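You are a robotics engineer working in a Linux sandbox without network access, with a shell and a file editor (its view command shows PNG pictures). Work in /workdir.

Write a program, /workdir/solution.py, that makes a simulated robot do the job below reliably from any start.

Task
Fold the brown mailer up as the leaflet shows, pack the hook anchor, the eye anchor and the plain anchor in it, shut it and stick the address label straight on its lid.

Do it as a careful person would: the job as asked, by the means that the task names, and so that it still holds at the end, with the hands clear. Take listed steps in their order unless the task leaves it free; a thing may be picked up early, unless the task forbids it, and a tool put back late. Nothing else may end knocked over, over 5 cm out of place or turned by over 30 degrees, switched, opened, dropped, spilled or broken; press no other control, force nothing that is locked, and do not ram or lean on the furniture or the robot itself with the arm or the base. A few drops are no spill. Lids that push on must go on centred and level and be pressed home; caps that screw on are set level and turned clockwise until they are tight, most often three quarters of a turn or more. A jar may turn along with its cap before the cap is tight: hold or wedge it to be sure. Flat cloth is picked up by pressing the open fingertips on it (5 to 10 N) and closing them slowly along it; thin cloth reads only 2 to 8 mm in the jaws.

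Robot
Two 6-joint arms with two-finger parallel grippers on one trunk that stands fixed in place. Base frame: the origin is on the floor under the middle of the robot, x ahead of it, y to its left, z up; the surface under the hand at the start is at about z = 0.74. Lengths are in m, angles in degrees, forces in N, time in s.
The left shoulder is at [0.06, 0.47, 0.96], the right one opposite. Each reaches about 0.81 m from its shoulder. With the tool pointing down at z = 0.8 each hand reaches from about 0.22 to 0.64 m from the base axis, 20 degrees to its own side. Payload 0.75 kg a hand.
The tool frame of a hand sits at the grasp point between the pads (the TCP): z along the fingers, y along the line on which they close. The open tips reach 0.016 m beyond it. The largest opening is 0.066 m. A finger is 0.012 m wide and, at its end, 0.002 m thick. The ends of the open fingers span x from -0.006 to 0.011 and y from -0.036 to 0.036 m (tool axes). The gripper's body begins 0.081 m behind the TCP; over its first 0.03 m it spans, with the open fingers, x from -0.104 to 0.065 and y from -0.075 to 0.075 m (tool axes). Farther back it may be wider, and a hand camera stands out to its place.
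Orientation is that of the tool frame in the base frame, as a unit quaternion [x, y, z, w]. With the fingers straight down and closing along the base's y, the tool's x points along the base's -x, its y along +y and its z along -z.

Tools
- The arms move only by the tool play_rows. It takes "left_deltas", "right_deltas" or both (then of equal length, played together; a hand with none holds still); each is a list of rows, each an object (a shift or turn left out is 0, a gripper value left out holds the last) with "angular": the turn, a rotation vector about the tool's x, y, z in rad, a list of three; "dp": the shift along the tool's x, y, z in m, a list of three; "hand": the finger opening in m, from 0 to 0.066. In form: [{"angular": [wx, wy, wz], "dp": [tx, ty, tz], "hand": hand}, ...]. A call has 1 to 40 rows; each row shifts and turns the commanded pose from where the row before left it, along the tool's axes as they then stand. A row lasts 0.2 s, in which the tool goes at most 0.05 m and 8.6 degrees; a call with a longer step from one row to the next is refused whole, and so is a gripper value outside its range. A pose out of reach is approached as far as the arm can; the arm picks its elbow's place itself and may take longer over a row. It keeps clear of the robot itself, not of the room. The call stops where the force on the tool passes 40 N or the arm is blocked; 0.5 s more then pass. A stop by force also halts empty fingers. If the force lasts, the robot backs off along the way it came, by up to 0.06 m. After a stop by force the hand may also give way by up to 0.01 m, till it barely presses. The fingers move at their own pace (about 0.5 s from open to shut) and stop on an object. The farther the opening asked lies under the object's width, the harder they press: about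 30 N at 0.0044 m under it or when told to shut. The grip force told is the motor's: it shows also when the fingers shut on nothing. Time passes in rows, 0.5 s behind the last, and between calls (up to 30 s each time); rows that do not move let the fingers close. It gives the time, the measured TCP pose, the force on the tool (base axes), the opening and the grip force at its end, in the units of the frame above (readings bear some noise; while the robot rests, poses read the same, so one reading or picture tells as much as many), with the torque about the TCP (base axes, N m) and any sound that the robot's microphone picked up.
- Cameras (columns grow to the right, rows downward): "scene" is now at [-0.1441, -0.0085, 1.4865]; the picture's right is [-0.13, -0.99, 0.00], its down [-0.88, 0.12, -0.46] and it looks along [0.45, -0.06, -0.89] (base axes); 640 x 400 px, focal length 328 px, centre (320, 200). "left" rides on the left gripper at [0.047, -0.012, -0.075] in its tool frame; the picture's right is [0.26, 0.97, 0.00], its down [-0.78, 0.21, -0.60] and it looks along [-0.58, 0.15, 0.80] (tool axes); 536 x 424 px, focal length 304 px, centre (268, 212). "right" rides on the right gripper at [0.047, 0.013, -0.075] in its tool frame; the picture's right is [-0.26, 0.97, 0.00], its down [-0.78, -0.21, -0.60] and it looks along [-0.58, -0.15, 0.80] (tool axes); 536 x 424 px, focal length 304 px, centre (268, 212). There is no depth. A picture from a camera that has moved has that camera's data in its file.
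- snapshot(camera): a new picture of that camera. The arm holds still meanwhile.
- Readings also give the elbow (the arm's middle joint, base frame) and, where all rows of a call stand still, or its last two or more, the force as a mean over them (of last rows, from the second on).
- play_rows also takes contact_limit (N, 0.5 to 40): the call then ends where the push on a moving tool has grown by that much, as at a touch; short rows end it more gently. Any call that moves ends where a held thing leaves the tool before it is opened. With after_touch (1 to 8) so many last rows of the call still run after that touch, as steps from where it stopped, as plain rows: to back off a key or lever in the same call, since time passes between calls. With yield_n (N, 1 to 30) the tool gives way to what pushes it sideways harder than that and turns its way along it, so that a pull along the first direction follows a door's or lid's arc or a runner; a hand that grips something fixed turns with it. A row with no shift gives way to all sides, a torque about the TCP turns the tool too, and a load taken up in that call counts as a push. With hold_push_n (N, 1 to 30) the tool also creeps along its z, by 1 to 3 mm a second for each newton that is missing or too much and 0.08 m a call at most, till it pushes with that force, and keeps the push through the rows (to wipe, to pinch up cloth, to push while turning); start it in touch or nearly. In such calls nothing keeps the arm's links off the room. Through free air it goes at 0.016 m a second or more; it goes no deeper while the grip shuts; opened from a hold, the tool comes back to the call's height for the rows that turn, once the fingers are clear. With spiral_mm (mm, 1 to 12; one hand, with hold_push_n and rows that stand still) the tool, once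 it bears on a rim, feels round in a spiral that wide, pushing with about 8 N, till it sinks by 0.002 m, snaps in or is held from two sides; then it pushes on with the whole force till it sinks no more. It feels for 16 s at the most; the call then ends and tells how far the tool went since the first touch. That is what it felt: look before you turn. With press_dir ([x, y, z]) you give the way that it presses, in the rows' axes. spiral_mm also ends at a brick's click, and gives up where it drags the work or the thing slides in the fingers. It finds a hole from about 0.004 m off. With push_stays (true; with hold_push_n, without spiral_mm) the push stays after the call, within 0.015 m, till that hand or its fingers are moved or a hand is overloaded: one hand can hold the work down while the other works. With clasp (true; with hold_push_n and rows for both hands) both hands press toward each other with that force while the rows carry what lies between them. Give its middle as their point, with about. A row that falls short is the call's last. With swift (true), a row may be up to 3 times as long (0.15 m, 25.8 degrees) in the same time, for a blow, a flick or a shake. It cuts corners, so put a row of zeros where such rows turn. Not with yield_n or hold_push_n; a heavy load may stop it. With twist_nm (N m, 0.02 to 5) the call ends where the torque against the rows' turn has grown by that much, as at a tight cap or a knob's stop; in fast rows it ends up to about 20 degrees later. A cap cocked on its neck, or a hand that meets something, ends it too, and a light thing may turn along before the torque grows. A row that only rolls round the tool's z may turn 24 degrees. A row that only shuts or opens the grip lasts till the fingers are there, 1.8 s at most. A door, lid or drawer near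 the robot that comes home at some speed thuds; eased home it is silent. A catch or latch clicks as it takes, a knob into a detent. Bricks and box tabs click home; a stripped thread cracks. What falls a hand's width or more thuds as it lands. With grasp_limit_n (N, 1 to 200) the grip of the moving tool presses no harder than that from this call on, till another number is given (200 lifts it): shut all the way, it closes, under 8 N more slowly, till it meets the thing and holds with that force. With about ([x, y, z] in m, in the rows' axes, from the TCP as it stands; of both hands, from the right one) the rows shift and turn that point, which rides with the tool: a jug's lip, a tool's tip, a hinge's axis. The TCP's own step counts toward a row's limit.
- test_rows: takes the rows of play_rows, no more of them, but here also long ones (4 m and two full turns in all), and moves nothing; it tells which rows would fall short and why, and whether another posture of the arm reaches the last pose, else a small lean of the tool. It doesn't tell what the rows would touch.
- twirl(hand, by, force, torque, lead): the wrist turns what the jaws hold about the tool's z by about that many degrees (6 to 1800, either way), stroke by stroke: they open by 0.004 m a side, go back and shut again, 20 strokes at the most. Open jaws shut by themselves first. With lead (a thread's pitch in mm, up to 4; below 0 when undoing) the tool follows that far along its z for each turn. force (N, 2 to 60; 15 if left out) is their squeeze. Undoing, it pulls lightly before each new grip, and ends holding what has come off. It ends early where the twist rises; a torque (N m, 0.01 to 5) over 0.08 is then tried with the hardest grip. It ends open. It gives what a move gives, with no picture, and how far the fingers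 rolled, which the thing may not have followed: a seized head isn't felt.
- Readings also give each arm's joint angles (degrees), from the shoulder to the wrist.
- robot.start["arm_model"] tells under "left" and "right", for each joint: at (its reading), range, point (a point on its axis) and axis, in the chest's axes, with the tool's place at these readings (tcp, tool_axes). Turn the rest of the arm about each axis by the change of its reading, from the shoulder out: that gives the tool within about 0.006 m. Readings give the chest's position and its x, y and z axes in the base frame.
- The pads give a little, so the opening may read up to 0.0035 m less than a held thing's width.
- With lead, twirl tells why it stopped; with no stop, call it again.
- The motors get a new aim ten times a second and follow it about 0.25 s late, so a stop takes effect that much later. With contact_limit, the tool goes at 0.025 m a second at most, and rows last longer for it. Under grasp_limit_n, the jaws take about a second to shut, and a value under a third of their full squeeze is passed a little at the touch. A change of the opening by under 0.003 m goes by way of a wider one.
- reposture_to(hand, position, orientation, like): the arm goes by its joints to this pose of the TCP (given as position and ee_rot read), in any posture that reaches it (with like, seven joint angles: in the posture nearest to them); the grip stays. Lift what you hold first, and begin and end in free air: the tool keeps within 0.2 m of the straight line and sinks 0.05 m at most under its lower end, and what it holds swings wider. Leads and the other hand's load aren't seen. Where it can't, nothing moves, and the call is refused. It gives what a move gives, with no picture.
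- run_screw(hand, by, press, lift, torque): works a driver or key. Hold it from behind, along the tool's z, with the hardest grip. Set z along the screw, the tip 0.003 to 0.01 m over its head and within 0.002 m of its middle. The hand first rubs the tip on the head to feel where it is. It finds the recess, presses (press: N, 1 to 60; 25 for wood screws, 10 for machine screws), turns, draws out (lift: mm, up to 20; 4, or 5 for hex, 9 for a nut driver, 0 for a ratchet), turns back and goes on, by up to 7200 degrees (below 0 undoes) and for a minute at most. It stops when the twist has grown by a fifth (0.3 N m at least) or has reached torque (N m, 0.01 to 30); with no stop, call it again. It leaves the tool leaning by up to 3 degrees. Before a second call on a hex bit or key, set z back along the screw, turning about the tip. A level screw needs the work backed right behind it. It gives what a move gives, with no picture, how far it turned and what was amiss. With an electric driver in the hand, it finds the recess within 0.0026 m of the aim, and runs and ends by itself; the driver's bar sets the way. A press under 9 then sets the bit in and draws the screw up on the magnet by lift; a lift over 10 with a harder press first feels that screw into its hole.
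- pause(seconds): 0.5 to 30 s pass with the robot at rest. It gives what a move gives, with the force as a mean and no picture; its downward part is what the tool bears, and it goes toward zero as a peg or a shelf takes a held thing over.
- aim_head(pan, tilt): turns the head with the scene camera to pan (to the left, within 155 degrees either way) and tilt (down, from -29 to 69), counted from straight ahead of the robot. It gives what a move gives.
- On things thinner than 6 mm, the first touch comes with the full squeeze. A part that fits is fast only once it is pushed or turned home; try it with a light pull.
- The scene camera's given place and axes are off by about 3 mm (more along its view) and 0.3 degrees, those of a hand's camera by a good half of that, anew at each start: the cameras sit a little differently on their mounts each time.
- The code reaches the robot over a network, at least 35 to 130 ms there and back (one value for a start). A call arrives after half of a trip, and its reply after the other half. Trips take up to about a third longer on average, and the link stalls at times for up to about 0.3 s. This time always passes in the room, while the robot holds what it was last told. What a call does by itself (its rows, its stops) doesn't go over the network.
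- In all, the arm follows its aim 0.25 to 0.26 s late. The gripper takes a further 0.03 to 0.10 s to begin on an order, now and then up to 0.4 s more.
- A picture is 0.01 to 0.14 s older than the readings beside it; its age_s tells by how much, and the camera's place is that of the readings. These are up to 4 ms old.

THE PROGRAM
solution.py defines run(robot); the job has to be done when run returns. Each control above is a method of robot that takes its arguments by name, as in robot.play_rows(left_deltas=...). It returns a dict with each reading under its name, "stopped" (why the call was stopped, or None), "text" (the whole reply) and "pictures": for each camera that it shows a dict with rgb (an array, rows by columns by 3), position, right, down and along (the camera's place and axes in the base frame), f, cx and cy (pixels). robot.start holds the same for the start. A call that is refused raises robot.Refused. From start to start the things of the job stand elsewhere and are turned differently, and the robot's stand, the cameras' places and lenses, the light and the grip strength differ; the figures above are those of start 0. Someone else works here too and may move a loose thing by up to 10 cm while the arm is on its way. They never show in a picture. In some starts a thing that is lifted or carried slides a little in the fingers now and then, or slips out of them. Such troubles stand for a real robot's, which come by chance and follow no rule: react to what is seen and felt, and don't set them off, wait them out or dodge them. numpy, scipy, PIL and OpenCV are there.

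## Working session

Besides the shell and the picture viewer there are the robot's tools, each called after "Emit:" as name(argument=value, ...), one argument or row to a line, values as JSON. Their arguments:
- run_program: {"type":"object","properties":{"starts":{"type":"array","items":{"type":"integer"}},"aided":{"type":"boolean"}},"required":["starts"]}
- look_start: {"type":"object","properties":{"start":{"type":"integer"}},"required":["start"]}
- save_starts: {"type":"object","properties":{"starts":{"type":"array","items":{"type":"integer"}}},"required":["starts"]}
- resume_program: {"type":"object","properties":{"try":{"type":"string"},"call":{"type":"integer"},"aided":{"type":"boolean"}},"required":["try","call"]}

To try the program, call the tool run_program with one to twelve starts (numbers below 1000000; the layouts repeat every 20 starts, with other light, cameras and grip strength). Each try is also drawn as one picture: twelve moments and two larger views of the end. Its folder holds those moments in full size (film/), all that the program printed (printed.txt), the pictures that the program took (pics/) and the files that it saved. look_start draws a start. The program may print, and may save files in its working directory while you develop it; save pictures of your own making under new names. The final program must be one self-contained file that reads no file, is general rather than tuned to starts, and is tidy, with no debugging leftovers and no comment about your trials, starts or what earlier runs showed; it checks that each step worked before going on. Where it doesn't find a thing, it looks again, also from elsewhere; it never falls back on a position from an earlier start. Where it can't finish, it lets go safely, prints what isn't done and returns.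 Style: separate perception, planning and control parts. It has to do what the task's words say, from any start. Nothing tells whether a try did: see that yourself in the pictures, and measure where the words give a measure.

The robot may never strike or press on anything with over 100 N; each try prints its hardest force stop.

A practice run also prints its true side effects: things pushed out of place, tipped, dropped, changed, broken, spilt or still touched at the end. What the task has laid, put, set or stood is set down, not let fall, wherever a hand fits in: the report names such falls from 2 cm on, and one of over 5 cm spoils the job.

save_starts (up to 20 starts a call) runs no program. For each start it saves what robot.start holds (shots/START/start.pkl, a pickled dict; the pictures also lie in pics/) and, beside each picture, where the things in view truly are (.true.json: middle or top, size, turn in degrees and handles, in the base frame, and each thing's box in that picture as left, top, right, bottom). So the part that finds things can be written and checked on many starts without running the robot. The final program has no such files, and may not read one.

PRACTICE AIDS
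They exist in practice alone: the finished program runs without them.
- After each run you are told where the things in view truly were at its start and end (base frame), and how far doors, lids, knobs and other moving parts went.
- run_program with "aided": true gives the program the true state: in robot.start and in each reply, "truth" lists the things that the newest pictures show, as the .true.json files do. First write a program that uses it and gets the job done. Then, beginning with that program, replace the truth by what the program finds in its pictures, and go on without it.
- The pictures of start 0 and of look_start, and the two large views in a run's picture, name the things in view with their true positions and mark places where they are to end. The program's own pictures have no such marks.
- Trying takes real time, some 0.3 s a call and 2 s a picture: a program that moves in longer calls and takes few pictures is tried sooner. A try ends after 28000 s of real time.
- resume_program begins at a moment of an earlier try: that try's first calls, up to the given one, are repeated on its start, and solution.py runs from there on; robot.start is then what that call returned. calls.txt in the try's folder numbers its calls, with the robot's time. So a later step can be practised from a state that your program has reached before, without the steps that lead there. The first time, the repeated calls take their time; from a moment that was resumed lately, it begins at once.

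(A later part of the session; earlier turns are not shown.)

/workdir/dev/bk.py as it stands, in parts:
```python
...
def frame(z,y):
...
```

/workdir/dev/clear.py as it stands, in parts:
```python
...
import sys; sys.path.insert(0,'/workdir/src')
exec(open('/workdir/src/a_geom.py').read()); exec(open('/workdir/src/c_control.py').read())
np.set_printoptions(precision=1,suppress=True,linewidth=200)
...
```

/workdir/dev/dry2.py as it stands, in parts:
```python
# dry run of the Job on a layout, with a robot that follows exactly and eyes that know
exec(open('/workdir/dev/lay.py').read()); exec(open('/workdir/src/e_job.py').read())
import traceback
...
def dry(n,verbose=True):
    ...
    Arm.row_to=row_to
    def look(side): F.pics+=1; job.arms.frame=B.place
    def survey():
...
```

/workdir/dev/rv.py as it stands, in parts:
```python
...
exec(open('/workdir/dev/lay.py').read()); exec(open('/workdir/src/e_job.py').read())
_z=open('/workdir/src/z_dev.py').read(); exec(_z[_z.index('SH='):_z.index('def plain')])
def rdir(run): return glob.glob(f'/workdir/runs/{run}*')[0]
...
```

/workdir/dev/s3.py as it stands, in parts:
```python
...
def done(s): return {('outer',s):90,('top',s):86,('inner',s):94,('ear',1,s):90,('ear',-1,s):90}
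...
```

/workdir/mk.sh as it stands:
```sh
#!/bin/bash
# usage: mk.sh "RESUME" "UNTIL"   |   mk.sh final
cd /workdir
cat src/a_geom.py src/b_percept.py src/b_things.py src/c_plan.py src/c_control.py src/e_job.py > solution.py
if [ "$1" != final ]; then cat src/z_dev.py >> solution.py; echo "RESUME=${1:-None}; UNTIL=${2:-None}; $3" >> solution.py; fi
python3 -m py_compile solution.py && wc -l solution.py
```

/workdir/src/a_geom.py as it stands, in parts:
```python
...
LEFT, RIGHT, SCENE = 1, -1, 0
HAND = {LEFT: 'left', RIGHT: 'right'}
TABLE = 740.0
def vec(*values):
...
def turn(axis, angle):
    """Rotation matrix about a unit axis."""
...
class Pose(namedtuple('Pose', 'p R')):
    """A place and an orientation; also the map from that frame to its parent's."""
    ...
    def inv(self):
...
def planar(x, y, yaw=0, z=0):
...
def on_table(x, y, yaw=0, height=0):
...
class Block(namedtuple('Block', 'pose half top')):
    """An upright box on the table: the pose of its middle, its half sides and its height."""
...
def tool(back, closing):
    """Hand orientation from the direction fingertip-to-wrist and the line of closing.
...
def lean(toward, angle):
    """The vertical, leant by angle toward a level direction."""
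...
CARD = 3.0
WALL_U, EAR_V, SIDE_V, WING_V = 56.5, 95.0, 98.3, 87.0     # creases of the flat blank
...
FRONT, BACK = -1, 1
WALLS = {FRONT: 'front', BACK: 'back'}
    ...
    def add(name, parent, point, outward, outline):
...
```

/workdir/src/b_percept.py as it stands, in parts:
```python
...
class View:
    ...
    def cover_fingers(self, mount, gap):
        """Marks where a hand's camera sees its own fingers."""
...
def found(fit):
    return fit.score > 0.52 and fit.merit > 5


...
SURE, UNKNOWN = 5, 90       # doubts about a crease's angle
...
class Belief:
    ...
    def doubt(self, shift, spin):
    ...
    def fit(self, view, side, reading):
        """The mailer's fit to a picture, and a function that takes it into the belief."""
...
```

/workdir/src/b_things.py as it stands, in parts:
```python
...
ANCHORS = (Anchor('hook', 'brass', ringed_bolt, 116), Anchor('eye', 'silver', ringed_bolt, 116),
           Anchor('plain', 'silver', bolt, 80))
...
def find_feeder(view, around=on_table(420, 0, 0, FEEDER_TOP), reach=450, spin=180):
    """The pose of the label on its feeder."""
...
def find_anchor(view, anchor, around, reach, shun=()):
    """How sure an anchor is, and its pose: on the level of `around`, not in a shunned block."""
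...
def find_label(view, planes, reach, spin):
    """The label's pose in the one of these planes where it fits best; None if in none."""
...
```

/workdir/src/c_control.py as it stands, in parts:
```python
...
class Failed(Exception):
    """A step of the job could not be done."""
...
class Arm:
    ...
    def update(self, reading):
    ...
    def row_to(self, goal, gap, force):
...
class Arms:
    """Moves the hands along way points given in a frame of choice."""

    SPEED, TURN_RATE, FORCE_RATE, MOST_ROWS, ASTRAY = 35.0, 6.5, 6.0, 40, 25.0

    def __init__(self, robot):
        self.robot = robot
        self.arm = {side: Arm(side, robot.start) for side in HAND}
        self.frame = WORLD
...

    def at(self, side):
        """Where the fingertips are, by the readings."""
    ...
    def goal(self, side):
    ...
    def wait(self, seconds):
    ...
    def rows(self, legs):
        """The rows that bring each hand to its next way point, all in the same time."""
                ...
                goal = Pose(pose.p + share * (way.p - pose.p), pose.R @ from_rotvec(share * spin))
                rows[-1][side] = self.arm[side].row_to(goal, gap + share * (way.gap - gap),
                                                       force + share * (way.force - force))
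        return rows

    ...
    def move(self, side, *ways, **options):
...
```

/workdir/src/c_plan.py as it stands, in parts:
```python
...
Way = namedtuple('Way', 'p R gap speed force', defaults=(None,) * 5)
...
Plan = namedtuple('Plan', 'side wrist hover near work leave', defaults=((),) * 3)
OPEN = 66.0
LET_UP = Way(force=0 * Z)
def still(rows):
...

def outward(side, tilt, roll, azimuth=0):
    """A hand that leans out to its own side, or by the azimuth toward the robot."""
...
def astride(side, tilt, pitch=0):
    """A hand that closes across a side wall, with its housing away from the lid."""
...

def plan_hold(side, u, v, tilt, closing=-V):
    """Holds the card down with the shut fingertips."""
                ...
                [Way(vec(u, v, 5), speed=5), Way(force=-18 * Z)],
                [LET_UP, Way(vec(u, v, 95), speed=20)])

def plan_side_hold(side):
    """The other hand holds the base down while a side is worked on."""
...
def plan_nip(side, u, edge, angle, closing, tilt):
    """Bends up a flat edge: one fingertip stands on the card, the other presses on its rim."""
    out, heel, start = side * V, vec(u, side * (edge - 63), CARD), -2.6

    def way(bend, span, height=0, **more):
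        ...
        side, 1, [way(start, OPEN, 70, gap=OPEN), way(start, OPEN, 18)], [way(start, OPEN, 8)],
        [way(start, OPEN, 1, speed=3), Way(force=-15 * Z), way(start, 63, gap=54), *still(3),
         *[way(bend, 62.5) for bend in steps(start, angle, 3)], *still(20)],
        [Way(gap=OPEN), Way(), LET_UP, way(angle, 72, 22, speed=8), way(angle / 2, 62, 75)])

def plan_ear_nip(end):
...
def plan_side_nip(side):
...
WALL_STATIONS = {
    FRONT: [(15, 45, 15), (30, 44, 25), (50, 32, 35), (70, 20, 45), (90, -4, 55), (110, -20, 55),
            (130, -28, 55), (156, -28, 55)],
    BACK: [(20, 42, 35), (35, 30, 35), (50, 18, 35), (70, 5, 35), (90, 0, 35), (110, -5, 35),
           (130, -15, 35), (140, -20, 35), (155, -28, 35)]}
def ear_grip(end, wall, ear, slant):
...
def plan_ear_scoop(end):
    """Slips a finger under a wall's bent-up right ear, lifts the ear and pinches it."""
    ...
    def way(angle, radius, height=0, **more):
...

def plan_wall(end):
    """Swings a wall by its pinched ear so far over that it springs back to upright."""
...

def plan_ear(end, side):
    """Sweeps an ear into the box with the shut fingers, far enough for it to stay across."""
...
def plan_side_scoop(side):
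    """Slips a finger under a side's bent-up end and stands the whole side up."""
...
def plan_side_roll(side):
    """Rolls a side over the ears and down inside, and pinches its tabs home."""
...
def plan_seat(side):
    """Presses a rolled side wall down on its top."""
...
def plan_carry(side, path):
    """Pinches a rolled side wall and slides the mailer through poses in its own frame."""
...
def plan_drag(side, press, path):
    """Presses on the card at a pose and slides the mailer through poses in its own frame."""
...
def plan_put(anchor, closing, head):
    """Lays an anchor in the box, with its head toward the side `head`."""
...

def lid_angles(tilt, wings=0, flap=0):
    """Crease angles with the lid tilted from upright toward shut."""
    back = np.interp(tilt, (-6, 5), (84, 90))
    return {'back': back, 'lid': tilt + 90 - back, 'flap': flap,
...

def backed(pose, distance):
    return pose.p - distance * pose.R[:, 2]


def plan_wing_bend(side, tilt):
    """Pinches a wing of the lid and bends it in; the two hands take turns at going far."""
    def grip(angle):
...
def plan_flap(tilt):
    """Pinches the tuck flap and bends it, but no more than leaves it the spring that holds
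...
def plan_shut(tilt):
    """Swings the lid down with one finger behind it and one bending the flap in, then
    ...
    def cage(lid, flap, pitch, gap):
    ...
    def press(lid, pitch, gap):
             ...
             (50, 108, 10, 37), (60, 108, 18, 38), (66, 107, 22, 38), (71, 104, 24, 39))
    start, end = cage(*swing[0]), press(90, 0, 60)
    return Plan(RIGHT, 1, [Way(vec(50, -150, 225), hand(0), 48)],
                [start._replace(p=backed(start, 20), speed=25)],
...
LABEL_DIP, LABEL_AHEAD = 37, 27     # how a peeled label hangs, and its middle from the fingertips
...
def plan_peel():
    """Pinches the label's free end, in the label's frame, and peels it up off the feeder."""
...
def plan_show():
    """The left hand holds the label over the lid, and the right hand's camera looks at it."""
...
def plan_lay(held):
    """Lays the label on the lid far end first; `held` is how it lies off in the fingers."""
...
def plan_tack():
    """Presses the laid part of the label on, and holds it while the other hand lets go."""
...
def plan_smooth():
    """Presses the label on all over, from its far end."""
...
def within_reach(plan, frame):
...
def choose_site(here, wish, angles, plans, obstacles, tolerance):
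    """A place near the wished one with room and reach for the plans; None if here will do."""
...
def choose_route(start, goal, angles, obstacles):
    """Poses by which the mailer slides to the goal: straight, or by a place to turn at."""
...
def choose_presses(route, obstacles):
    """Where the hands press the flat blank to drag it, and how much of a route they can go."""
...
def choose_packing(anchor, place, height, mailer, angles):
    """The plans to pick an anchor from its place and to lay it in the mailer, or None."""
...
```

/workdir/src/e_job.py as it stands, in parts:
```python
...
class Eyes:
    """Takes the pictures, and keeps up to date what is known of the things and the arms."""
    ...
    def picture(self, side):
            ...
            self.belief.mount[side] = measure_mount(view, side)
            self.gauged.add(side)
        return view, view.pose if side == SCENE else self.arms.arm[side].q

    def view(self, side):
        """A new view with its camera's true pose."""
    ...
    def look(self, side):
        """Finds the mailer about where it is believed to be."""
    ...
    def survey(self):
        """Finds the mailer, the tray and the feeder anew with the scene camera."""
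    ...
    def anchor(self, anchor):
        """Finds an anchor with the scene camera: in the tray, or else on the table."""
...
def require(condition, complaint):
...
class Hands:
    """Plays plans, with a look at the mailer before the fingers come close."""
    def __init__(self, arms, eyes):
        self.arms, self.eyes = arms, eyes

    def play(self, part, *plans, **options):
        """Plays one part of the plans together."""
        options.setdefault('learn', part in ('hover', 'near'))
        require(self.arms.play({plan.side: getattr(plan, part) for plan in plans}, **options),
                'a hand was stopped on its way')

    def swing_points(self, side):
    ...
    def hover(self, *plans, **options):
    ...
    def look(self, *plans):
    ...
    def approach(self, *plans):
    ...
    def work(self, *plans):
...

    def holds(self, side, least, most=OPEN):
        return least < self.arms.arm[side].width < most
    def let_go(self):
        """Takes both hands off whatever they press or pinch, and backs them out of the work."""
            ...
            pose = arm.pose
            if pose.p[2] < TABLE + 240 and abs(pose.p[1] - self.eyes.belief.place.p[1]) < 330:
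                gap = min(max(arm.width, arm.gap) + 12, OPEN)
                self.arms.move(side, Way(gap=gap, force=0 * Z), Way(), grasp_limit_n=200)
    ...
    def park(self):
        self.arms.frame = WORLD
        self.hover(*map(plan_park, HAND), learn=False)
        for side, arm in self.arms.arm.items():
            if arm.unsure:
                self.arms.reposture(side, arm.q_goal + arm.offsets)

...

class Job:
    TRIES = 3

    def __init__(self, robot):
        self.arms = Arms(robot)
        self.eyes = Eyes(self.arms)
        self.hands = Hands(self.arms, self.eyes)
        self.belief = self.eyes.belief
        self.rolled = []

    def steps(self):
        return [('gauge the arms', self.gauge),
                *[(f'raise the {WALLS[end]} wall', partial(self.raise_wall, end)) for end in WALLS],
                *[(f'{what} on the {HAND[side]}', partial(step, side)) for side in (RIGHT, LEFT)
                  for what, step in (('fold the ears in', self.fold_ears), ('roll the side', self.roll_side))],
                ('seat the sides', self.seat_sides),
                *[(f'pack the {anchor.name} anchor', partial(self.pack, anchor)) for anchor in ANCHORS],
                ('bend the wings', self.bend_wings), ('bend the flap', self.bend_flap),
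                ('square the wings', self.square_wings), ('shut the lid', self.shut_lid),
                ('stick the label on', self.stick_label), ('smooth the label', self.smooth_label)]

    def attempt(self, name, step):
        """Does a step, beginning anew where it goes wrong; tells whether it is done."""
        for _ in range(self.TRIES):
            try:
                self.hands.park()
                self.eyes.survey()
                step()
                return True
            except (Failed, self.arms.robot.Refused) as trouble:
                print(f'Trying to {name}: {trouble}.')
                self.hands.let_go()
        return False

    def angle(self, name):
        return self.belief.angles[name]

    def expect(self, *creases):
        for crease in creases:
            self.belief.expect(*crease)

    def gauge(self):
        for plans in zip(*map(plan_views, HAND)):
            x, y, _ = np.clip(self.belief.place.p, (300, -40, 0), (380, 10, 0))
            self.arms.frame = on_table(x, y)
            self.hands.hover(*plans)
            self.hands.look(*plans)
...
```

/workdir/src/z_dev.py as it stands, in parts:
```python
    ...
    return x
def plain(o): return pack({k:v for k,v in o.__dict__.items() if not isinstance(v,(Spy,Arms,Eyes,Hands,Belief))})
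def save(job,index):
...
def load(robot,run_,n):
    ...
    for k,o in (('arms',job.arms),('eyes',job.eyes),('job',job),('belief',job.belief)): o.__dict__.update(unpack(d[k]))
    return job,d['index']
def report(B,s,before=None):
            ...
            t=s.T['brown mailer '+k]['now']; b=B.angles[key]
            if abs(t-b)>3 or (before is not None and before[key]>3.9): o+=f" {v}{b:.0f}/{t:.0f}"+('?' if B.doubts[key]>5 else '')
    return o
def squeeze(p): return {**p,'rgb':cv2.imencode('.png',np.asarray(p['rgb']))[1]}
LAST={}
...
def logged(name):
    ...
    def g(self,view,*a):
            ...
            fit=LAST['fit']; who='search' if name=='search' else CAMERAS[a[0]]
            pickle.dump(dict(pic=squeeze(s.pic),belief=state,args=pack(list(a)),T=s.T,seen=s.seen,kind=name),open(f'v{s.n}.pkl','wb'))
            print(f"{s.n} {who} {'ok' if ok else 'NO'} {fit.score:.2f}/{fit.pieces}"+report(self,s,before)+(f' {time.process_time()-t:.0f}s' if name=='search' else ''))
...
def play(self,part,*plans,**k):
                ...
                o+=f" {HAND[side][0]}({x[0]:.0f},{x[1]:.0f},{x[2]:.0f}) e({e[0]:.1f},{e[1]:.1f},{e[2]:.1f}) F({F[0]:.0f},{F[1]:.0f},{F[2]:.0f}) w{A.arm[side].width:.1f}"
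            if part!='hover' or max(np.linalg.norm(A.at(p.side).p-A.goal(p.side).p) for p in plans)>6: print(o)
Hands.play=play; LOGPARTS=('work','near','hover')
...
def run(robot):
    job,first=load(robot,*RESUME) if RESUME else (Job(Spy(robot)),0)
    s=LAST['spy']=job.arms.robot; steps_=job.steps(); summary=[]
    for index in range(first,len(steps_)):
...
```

```bash
cd /workdir; python3 - <<'EOF'
def sub(s,a,b,n=1):
    assert a in s,a
    return s.replace(a,b) if n==0 else s.replace(a,b,n)
p='/workdir/src/b_percept.py'; s=open(p).read()
s=sub(s,"fit.score > 0.52 and fit.merit > 5","fit.score > 0.55 and fit.merit > 7")
open(p,'w').write(s)

p='/workdir/src/c_control.py'; s=open(p).read()
s=sub(s,'''                rows[-1][side] = self.arm[side].row_to(goal, gap + share * (way.gap - gap),
                                                       force + share * (way.force - force))
''','''                jumps = max(abs(way.gap - gap) // self.LEAST_GAP_CHANGE, 1)
                rows[-1][side] = self.arm[side].row_to(
                    goal, gap + round(share * jumps) / jumps * (way.gap - gap),
                    force + share * (way.force - force))
''')
s=sub(s,'''MOST_ROWS, ASTRAY = 35.0, 6.5, 6.0, 40, 25.0
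''','''MOST_ROWS, ASTRAY = 35.0, 6.5, 6.0, 40, 25.0
    LEAST_GAP_CHANGE = 3.2
''')
open(p,'w').write(s)

p='/workdir/src/c_plan.py'; s=open(p).read()
s=sub(s,"[LET_UP, Way(vec(u, v, 95), speed=20)])","[LET_UP, Way(vec(u, v, 70), speed=20), Way(vec(u, v, 95), gap=OPEN)])")
s=sub(s,"side * (edge - 63)","side * (edge - 61)")
s=sub(s,"way(start, 63, gap=54)","way(start, 61, gap=52)")
s=sub(s,"way(bend, 62.5)","way(bend, 60.5)")
s=sub(s,"way(angle, 72, 22, speed=8)","way(angle, 70, 22, speed=8)")
s=sub(s,'''def plan_hold(''','''def plan_inspections(side):
    """Looks at one side of the mailer from several ways."""
    return [Plan(side, 1, [Way(vec(u, side * v, z), outward(side, tilt, 0), OPEN)])
            for u, v, z, tilt in ((0, 175, 140, 20), (20, 200, 220, 30), (-30, 210, 130, 5))]


def plan_hold(''')
old=s[s.index("def plan_wall(end)"):s.index("def plan_ear(end")]
new='''def plan_ear_pinch(end, wall, ear):
    """Pinches the right ear of a wall that is already part of the way up."""
    grip = ear_grip(end, wall, ear, np.interp(wall, (45, 70), (70, 45)))
    return Plan(RIGHT, -end, [Way(backed(grip, 60) + 30 * Z, grip.R, OPEN), Way(backed(grip, 55))],
                [Way(backed(grip, 35), gap=36)], [Way(grip.p, speed=8), Way(gap=0), *still(2)])


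def plan_wall(end, start=15):
    """Swings a wall by its pinched ear so far over that it springs back to upright."""
    slant = WALL_STATIONS[end][-1][2]
    ways = [Way(*ear_grip(end, *station), speed=4) for station in WALL_STATIONS[end]
            if station[0] > min(start + 10, 80)]
    back = [Way(*ear_grip(end, wall, ear, slant), speed=6) for wall, ear in ((130, -20), (110, -10), (90, 0))]
    return Plan(RIGHT, -end, [ways[0]._replace(gap=0)], ways[:2], ways[2:],
                [Way(gap=14), Way(), *back, Way(gap=30), Way(), Way(backed(back[-1], 50), speed=10)])


'''
s=sub(s,old,new)
s=sub(s,'''def backed(pose, distance):
    return pose.p - distance * pose.R[:, 2]


''','')
s=sub(s,'''def outward(''','''def backed(pose, distance):
    """Where the fingertips are when drawn back along the fingers."""
    return pose.p - distance * pose.R[:, 2]


def outward(''')
s=sub(s,"back = np.interp(tilt, (-6, 5), (84, 90))","back = np.interp(tilt, (-30, -6, 5), (60, 84, 90))")
s=sub(s,'''    start, end = cage(*swing[0]), press(90, 0, 60)
''','''    swing = [swing[0], *[station for station in swing[1:] if station[0] > tilt + 3]]
    start, end = cage(*swing[0]), press(90, 0, 60)
''')
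s=sub(s,'''def lid_angles(''','''def plan_put_back(pick):
    """Sets an anchor down again where it was picked."""
    grip, R = pick.work[0].p, pick.hover[0].R
    return Plan(RIGHT, 1, [Way(grip + 80 * Z, R)], [Way(grip + 20 * Z)], [Way(grip, speed=4), Way()],
                [Way(gap=36), Way(), Way(grip - 60 * R[:, 2], speed=10)])


def plan_peek():
    """Looks down into the open mailer."""
    return Plan(RIGHT, 1, [Way(vec(-25, -170, 150), tool(lean(-U, 10), -V), OPEN), Way(vec(-10, -12, 150))],
                leave=[Way(vec(-25, -200, 150))])


def lid_angles(''')
open(p,'w').write(s)

p='/workdir/src/e_job.py'; s=open(p).read()
s=sub(s,'''            self.gauged.add(side)
''','''            self.gauged.add(side)
        if side != SCENE:
            view.cover_fingers(self.belief.mount[side], self.arms.arm[side].width)
''')
s=sub(s,'''        self.arms, self.eyes = arms, eyes

''','''        self.arms, self.eyes = arms, eyes
        self.keeping = set()        # hands that hold something which they must not drop

''')
s=sub(s,'''        options.setdefault('learn', part in ('hover', 'near'))
''','''        options.setdefault('learn', part in ('hover', 'near'))
        if part == 'work':
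            self.eyes.belief.doubt(3, 1.2)
''')
s=sub(s,'''    def holds(self''','''    def angle(self, name):
        """A crease's angle; where it is not known, it is looked at from elsewhere."""
        belief, side = self.eyes.belief, RIGHT if isinstance(name, str) else name[-1]
        for plan in plan_inspections(side):
            if belief.doubts[name] >= SURE and within_reach(plan, belief.place):
                self.arms.frame = belief.place
                self.hover(plan)
                self.look(plan)
        require(belief.doubts[name] < SURE, 'a panel of the mailer is not to be seen')
        return belief.angles[name]

    def holds(self''')
s=sub(s,'''            if pose.p[2] < TABLE + 240 and abs(pose.p[1] - self.eyes.belief.place.p[1]) < 330:
''','''            if pose.p[2] < TABLE + 240 and side not in self.keeping:
''')
s=sub(s,'''        self.hover(*map(plan_park, HAND), learn=False)
        for side, arm in self.arms.arm.items():
            if arm.unsure:
''','''        free = [side for side in HAND if side not in self.keeping]
        self.hover(*map(plan_park, free), learn=False)
        for side, arm in self.arms.arm.items():
            if arm.unsure and side in free:
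''')
old=s[s.index("class Job:"):]
new='''class Job:
    """The steps of the job. Each goes by what it finds, so that it can be begun anew."""

    TRIES = 4

    def __init__(self, robot):
        self.arms = Arms(robot)
        self.eyes = Eyes(self.arms)
        self.hands = Hands(self.arms, self.eyes)
        self.belief = self.eyes.belief
        self.rolled = []            # the sides that are locked
        self.picked = set()         # the anchors that have been lifted
        self.packed = []            # where anchors lie in the mailer, in its frame

    def steps(self):
        return [('gauge the arms', self.gauge),
                *[(f'raise the {WALLS[end]} wall', partial(self.raise_wall, end)) for end in WALLS],
                *[(f'{what} on the {HAND[side]}', partial(step, side)) for side in (RIGHT, LEFT)
                  for what, step in (('fold the ears in', self.fold_ears), ('roll the side', self.roll_side))],
                ('seat the sides', self.seat_sides),
                *[(f'pack the {anchor.name} anchor', partial(self.pack, anchor)) for anchor in ANCHORS],
                ('bend the wings', self.bend_wings), ('bend the flap', self.bend_flap),
                ('square the wings', self.square_wings), ('shut the lid', self.shut_lid),
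                ('stick the label on', self.stick_label), ('smooth the label', self.smooth_label)]

    def attempt(self, name, step):
        """Does a step, beginning anew where it goes wrong; tells whether it is done."""
        for _ in range(self.TRIES):
            try:
                self.hands.park()
                self.eyes.survey()
                step()
                return True
            except (Failed, self.arms.robot.Refused) as trouble:
                print(f'Trying to {name}: {trouble}.')
                self.hands.let_go()
        return False

    def angle(self, name):
        return self.hands.angle(name)

    def expect(self, *creases):
        for crease in creases:
            self.belief.expect(*crease)

    def unsettle(self, *names):
        """These creases are about to be worked on; where they end is open till then."""
        self.expect(*[(name, self.belief.angles[name], UNKNOWN) for name in names])

    def gauge(self):
        for plans in zip(*map(plan_views, HAND)):
            x, y, _ = np.clip(self.belief.place.p, (300, -40, 0), (380, 10, 0))
            self.arms.frame = on_table(x, y)
            self.hands.hover(*plans)
            self.hands.look(*plans)

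    def bring(self, wish, plans):
        """Slides the mailer to where there is room and reach for the plans."""
        for stroke in range(8):
            here, angles, obstacles = self.belief.place, self.belief.angles, self.eyes.obstacles()
            site = choose_site(here, wish, angles, plans, obstacles, 4 + 2 * stroke)
            if site is None:
                return
            route = choose_route(here, site, angles, obstacles)
            if self.angle('front') < 8:
                presses, route = choose_presses(route, obstacles)
            else:
                presses = {side: Pose(vec(-12, side * 135, CARD), astride(side, 0)) for side in HAND}
            require(len(route) > 1, 'the mailer is out of reach')
            self.slide(route[1:], presses)
        raise Failed('the mailer does not come to its place')

    def slide(self, route, presses):
        def plans():
            place = self.belief.place
            path = [planar(*(place.inv @ pose).p[:2], pose.yaw - place.yaw) for pose in route]
            if self.rolled:
                return [plan_carry(self.rolled[0], path)]
            return [plan_drag(side, press, path) for side, press in presses.items()]

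        self.hands.hover(*plans())
        self.hands.look(*plans())
        moves = plans()
        for part in ('near', 'work', 'leave'):
            self.hands.play(part, *moves)
        self.belief.put(route[-1], 8, 4)
        self.hands.park()
        self.eyes.survey()

    def nip(self, plan, crease):
        """Bends a flat edge up far enough for a finger to get under it."""
        for _ in range(3):
            if self.angle(crease) > 7:
                return
            self.hands.approach(plan)
            self.unsettle(crease)
            self.hands.play('work', plan, grasp_limit_n=6)
            held = self.hands.holds(plan.side, 53)
            self.hands.play('leave', plan, grasp_limit_n=200)
            self.expect((crease, 12 if held else 2, 6))
            self.hands.look(plan)
        require(self.angle(crease) > 7, 'the edge did not come up')

    def raise_wall(self, end):
        hands, wall, ear = self.hands, WALLS[end], ('ear', end, RIGHT)
        start = self.angle(wall)
        if start > 75:
            return
        holds = {FRONT: [plan_hold(LEFT, 25, 30, 35, V)],
                 BACK: [plan_hold(LEFT, 5, 20, 20, V), plan_hold(LEFT, -20, 204, 10, V)]}[end]
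        if start < 30:
            grasp, swing = plan_ear_scoop(end), plan_wall(end)
            later = [plan_ear_nip(BACK), plan_ear_scoop(BACK), plan_wall(BACK)] if end == FRONT else []
            self.bring(on_table(340, 15, 5), [*holds, plan_ear_nip(end), grasp, swing, *later])
            if start < 8:
                self.nip(plan_ear_nip(end), ear)
        else:
            grasp, swing, holds = plan_ear_pinch(end, start, self.angle(ear)), plan_wall(end, start), holds[-1:]
            self.bring(on_table(340, 15, 5), [*holds, grasp, swing])
        hands.hover(grasp._replace(hover=grasp.hover[:1]))
        hands.work(holds[0])
        hands.approach(grasp)
        self.unsettle(wall, ear)
        hands.play('work', grasp)
        require(hands.holds(RIGHT, 0.9), 'the ear is not in the fingers')
        hands.play('near', swing, learn=False)
        for hold, next_hold in zip(holds, holds[1:]):
            hands.play('leave', hold)
            for part in ('hover', 'near', 'work'):
                hands.play(part, next_hold)
        hands.play('work', swing)
        self.arms.wait({FRONT: 6, BACK: 20}[end])
        hands.play('leave', swing)
        self.expect((wall, 85, 8), (ear, 0, 8), (('ear', end, LEFT), {FRONT: -13, BACK: -1}[end], 4))
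        hands.play('leave', holds[-1])
        hands.look(swing)
        require(self.angle(wall) > 75, 'the wall does not stand')

    def fold_ears(self, side):
        hands, hold, nip = self.hands, plan_side_hold(side), plan_side_nip(side)
        sweeps = {end: plan_ear(end, side) for end in (BACK, FRONT)
                  if self.belief.doubts['ear', end, side] < SURE and self.belief.angles['ear', end, side] < 30
                  or self.angle(('ear', end, side)) < 72}
        if not sweeps:
            return
        wish = {RIGHT: on_table(345, 40, 5), LEFT: on_table(355, -90, -5)}[side]
        later = [plan_side_scoop(side), plan_side_roll(side)] if not self.rolled else []
        self.bring(wish, [hold, nip, *sweeps.values(), *later])
        self.nip(nip, ('inner', side))
        hands.work(hold)
        for end, sweep_in in sweeps.items():
            ear = ('ear', end, side)
            hands.approach(sweep_in)
            self.unsettle(ear)
            hands.play('work', sweep_in)
            self.arms.wait(12)
            hands.play('leave', sweep_in)
            self.expect((ear, 88, 10))
            hands.look(sweep_in)
            require(self.angle(ear) > 72, 'an ear sprang back')
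        hands.play('leave', hold)

    def roll_side(self, side):
        hands, hold = self.hands, plan_side_hold(side)
        outer, top, inner = [(name, side) for name in ('outer', 'top', 'inner')]
        scoop, roll = plan_side_scoop(side), plan_side_roll(side)
        if self.angle(outer) < 84:
            wish = {RIGHT: on_table(345, 40, 5), LEFT: on_table(350, -95, -5)}[side]
            self.bring(wish, [hold, scoop, roll])
            hands.work(hold)
            if self.angle(outer) < 22:
                hands.approach(scoop)
                self.unsettle(outer)
                hands.play('work', scoop)
                hands.play('leave', scoop)
                self.expect((outer, 39, 10), (inner, 15, 6))
            hands.approach(roll)
            require(self.belief.angles[outer] > 22, 'the side did not come up')
            self.unsettle(outer, top, inner)
            hands.play('work', roll)
            hands.play('leave', roll)
            self.expect((outer, 90, 5), (top, 80, 4), (inner, 100, 4),
                        *[(('ear', end, side), 90, 0) for end in WALLS])
            hands.look(roll)
            require(self.angle(outer) > 84, 'the side did not lock')
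            hands.play('leave', hold)
        self.expect((outer, 90, 0), (top, 82, 0), (inner, 98, 0), *[(('ear', end, side), 90, 0) for end in WALLS])
        self.rolled.append(side)

    def lid_tilt(self):
        return self.angle('back') + self.angle('lid') - 90

    def come_to_packing_place(self):
        plans = [*[plan(side, -6) for side in HAND for plan in (plan_wing_bend, plan_wing_squeeze)],
                 *map(plan_seat, HAND), plan_flap(-6), plan_shut(-6), plan_put(ANCHORS[0], -U, LEFT)]
        self.bring(on_table(390, -25), plans)

    def seat_sides(self):
        self.come_to_packing_place()
        plans = [plan_seat(side) for side in HAND]
        self.hands.work(*plans)
        self.hands.play('leave', *plans)
        for side in HAND:
            self.expect((('outer', side), 90, 0), (('top', side), 86, 0), (('inner', side), 94, 0))

    def pack(self, anchor):
        hands = self.hands
        self.come_to_packing_place()
        if anchor in self.picked and self.lies_inside(anchor):
            return
        pick, put = self.pick(anchor)
        source, self.arms.frame = self.arms.frame, self.belief.place
        try:
            hands.play('hover', put, carrying=True)
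            hands.look(put)
            for part in ('near', 'work'):
                hands.play(part, put, carrying=True)
            require(hands.holds(RIGHT, 8, 22), 'the anchor has slipped')
        except Failed:
            if hands.holds(RIGHT, 8, 22):
                self.put_back(pick, put, source)
            raise
        self.packed.append(Block(planar(put.work[0].p[0], 0), vec(12, 100), 30))
        hands.play('leave', put)

    def pick(self, anchor):
        """Lifts an anchor; gives the plans for picking it and for laying it in."""
        arms, eyes, hands = self.arms, self.eyes, self.hands

        def packing(pose):
            height = pose.p[2] - TABLE
            arms.frame = pose @ planar(0, 0, 0, -height)
            plans = choose_packing(anchor, arms.frame, height, self.belief.place, self.belief.angles)
            require(plans, 'the anchor is out of reach')
            return plans

        pose = eyes.anchor(anchor)
        hands.hover(packing(pose)[0])
        score, pose = find_anchor(eyes.view(RIGHT), anchor, pose, 45)
        require(score > 0.4, 'the anchor is not where it was')
        pick, put = packing(pose)
        hands.hover(pick)
        hands.play('near', pick)
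        hands.play('work', pick)
        require(hands.holds(RIGHT, 8, 22), 'the anchor is not in the fingers')
        self.picked.add(anchor)
        hands.play('leave', pick, carrying=True)
        return pick, put

    def put_back(self, pick, put, source):
        here = self.arms.at(RIGHT)
        self.arms.move(RIGHT, Way(backed(here, max(95 - here.p[2], 0)), speed=10), *put.leave[-2:])
        self.arms.frame = source
        for part in ('hover', 'near', 'work', 'leave'):
            self.hands.play(part, plan_put_back(pick))

    def lies_inside(self, anchor):
        """Looks whether an anchor lies in the mailer."""
        peek = plan_peek()
        self.hands.hover(peek)
        self.hands.look(peek)
        place = self.belief.place
        others = [Block(place @ other.pose, *other[1:]) for other in self.packed]
        score, pose = find_anchor(self.eyes.view(RIGHT), anchor, place @ planar(0, 0, 0, 11), 70, others)
        self.hands.play('leave', peek)
        return score > 0.35 and (np.abs(place.inv(pose.p)[:2]) < (WALL_U, WING_V)).all()

    def bend_wings(self):
        self.come_to_packing_place()
        self.work_wings(plan_wing_bend, 40, 58)

    def square_wings(self):
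        self.work_wings(plan_wing_squeeze, 88, 99)

    def work_wings(self, planner, least, expected):
        """Works on those wings, both at once, that are not yet bent as far as `least`."""
        hands, wings = self.hands, [('wing', side) for side in HAND]
        sides = [side for side in HAND if self.angle(('wing', side)) < least]
        if not sides:
            return
        plans = [planner(side, self.lid_tilt()) for side in sides]
        hands.hover(*plans)
        hands.look(*plans)
        plans = [planner(side, self.lid_tilt()) for side in sides]
        hands.play('near', *plans)
        self.unsettle(*[('wing', side) for side in sides])
        hands.play('work', *plans)
        hands.play('leave', *plans)
        self.expect(*[(('wing', side), expected, 10) for side in sides], ('lid', self.angle('lid'), 3))
        hands.look(*plans)
        require(min(map(self.angle, wings)) > least, 'a wing sprang back')

    def bend_flap(self):
        if self.angle('flap') > 40:
            return
        self.hands.hover(plan_flap(self.lid_tilt()))
        self.eyes.look(RIGHT)
        plan = plan_flap(self.lid_tilt())
        self.hands.play('near', plan)
        self.unsettle('flap')
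        self.hands.play('work', plan)
        self.hands.play('leave', plan)
        self.expect(('flap', 60, 10), ('lid', self.angle('lid'), 3))
        self.hands.look(plan)
        require(self.angle('flap') > 40, 'the flap sprang back')

    def shut_lid(self):
        if self.lid_tilt() < 84:
            self.hands.hover(plan_shut(self.lid_tilt()))
            self.eyes.look(RIGHT)
            plan = plan_shut(self.lid_tilt())
            self.hands.play('near', plan)
            self.unsettle('lid')
            self.hands.play('work', plan)
            self.arms.wait(10)
            self.hands.play('leave', plan)
            self.expect(('back', 90, 2), ('lid', 90, 5), ('flap', 90, 0), *[(('wing', side), 90, 0) for side in HAND])
            self.hands.look(plan)
            require(self.lid_tilt() > 84, 'the lid sprang back')
        self.expect(('back', 90, 0), ('lid', 90, 0), ('front', 90, 0))

    def peel_label(self):
        arms, eyes, hands, peel = self.arms, self.eyes, self.hands, plan_peel()
        arms.frame = eyes.feeder
        hands.hover(peel)
        place = find_feeder(eyes.view(LEFT), eyes.feeder, 30, 18)
        require(place, 'the label is not where it was')
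        arms.frame = place
        for part in ('near', 'work', 'leave'):
            hands.play(part, peel)

    def stick_label(self):
        arms, eyes, hands = self.arms, self.eyes, self.hands
        (show, watch), tack = plan_show(), plan_tack()
        if LEFT not in hands.keeping:
            self.peel_label()
            hands.keeping.add(LEFT)
        arms.frame = self.belief.place
        hands.hover(watch)
        hands.look(watch)
        hands.play('hover', show, carrying=True)
        hanging = Pose(arms.arm[LEFT].pose.p, arms.frame.R @ turn(V, LABEL_DIP)) @ planar(LABEL_AHEAD, 0)
        found = find_label(eyes.view(RIGHT), [hanging], 20, 24)
        hands.keeping.clear()
        require(found, 'the label is not in the fingers')
        lay = plan_lay(hanging.inv @ found)
        for part in ('hover', 'near', 'work'):
            hands.play(part, lay, carrying=True)
        hands.hover(tack)
        hands.play('near', tack)
        hands.play('work', tack)
        hands.play('leave', lay)
        hands.play('leave', tack)

    def smooth_label(self):
        plan = plan_smooth()
        self.hands.work(plan)
        self.hands.play('leave', plan)


def run(robot):
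    job = Job(robot)
    steps_left = job.steps()
    while steps_left and job.attempt(*steps_left[0]):
        steps_left.pop(0)
    if steps_left:
        print('Not done:', '; '.join(name for name, _ in steps_left))
    job.hands.park()
'''
s=sub(s,old,new)
open(p,'w').write(s)

p='/workdir/src/z_dev.py'; s=open(p).read()
s=sub(s,"seen=s.seen,kind=name),open(f'v{s.n}.pkl'","seen=s.seen,kind=name,gap=LAST['job'].arms.arm[a[0]].width if name=='see' and a[0] else 0),open(f'v{s.n}.pkl'")
s=sub(s,"s=LAST['spy']=job.arms.robot;","LAST['job']=job; s=LAST['spy']=job.arms.robot;")
s=sub(s,'''def plain(o): return pack({k:v for k,v in o.__dict__.items() if not isinstance(v,(Spy,Arms,Eyes,Hands,Belief))})''','''def plain(o): return pack({k:({a.name for a in v} if k=='picked' else v) for k,v in o.__dict__.items() if not isinstance(v,(Spy,Arms,Eyes,Hands,Belief))})''')
s=sub(s,"    return job,d['index']","    job.picked={a for a in ANCHORS if a.name in job.picked}\n    return job,d['index']")
# terser logs
s=sub(s,'''            if part!='hover' or max(np.linalg.norm(A.at(p.side).p-A.goal(p.side).p) for p in plans)>6: print(o)''','''            if part=='work' or max(np.linalg.norm(A.at(p.side).p-A.goal(p.side).p) for p in plans)>(4 if part=='near' else 14): print(o)''')
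s=sub(s,'''o+=f" {v}{b:.0f}/{t:.0f}"+('?' if B.doubts[key]>5 else '')''','''o+=f" {v}{b:.0f}/{t:.0f}"+('?' if B.doubts[key]>5 else '')
        elif B.doubts[key]>=5 or (before is not None and before[key]>4.5): o+=f" {v}{B.angles[key]:.0f}"+('?' if B.doubts[key]>5 else '')''')
s=sub(s,"if abs(t-b)>3 or (before is not None and before[key]>3.9)","if abs(t-b)>4 or (before is not None and before[key]>4.5) or (key=='back' and t>1 and before is not None and LAST.get('B')!=round(t) and not LAST.update(B=round(t)))")
open(p,'w').write(s)
EOF
./mk.sh None None; export OMP_NUM_THREADS=1; sed -i 's/def look(side): F.pics+=1; job.arms.frame=B.place/def look(side): F.pics+=1; job.arms.frame=B.place; B.doubts.update({k:min(v,2) for k,v in B.doubts.items()})/' dev/dry2.py; timeout 400 python3 dev/dry2.py -3 18
```

```text
2342 solution.py
18 time 873 calls 254 pics 84 repostures 22 raise the fr(340,15,5) fold the ear(369,64,10) fold the ear(367,-90,-10) seat the sid(390,-25,-0)
    dev -30 roll the side on the right [ 10. -15. 114.   0.  81.  10.] [  29.    8.  111. -141.  -55.   -2.]
    dev -33 roll the side on the left [ 10. -15. 114.   0.  81.  10.] [  33.   10.  109. -142.  -54.    2.]
```

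```bash
cd /workdir; python3 - <<'EOF'
p='/workdir/src/e_job.py'; s=open(p).read()
a='''        sweeps = {end: plan_ear(end, side) for end in (BACK, FRONT)
                  if self.belief.doubts['ear', end, side] < SURE and self.belief.angles['ear', end, side] < 30
                  or self.angle(('ear', end, side)) < 72}
'''
assert a in s
s=s.replace(a,'''        sweeps = {end: plan_ear(end, side) for end in (BACK, FRONT) if self.angle(('ear', end, side)) < 72}
''')
open(p,'w').write(s)
EOF
./mk.sh None None
```

```text
2340 solution.py
```

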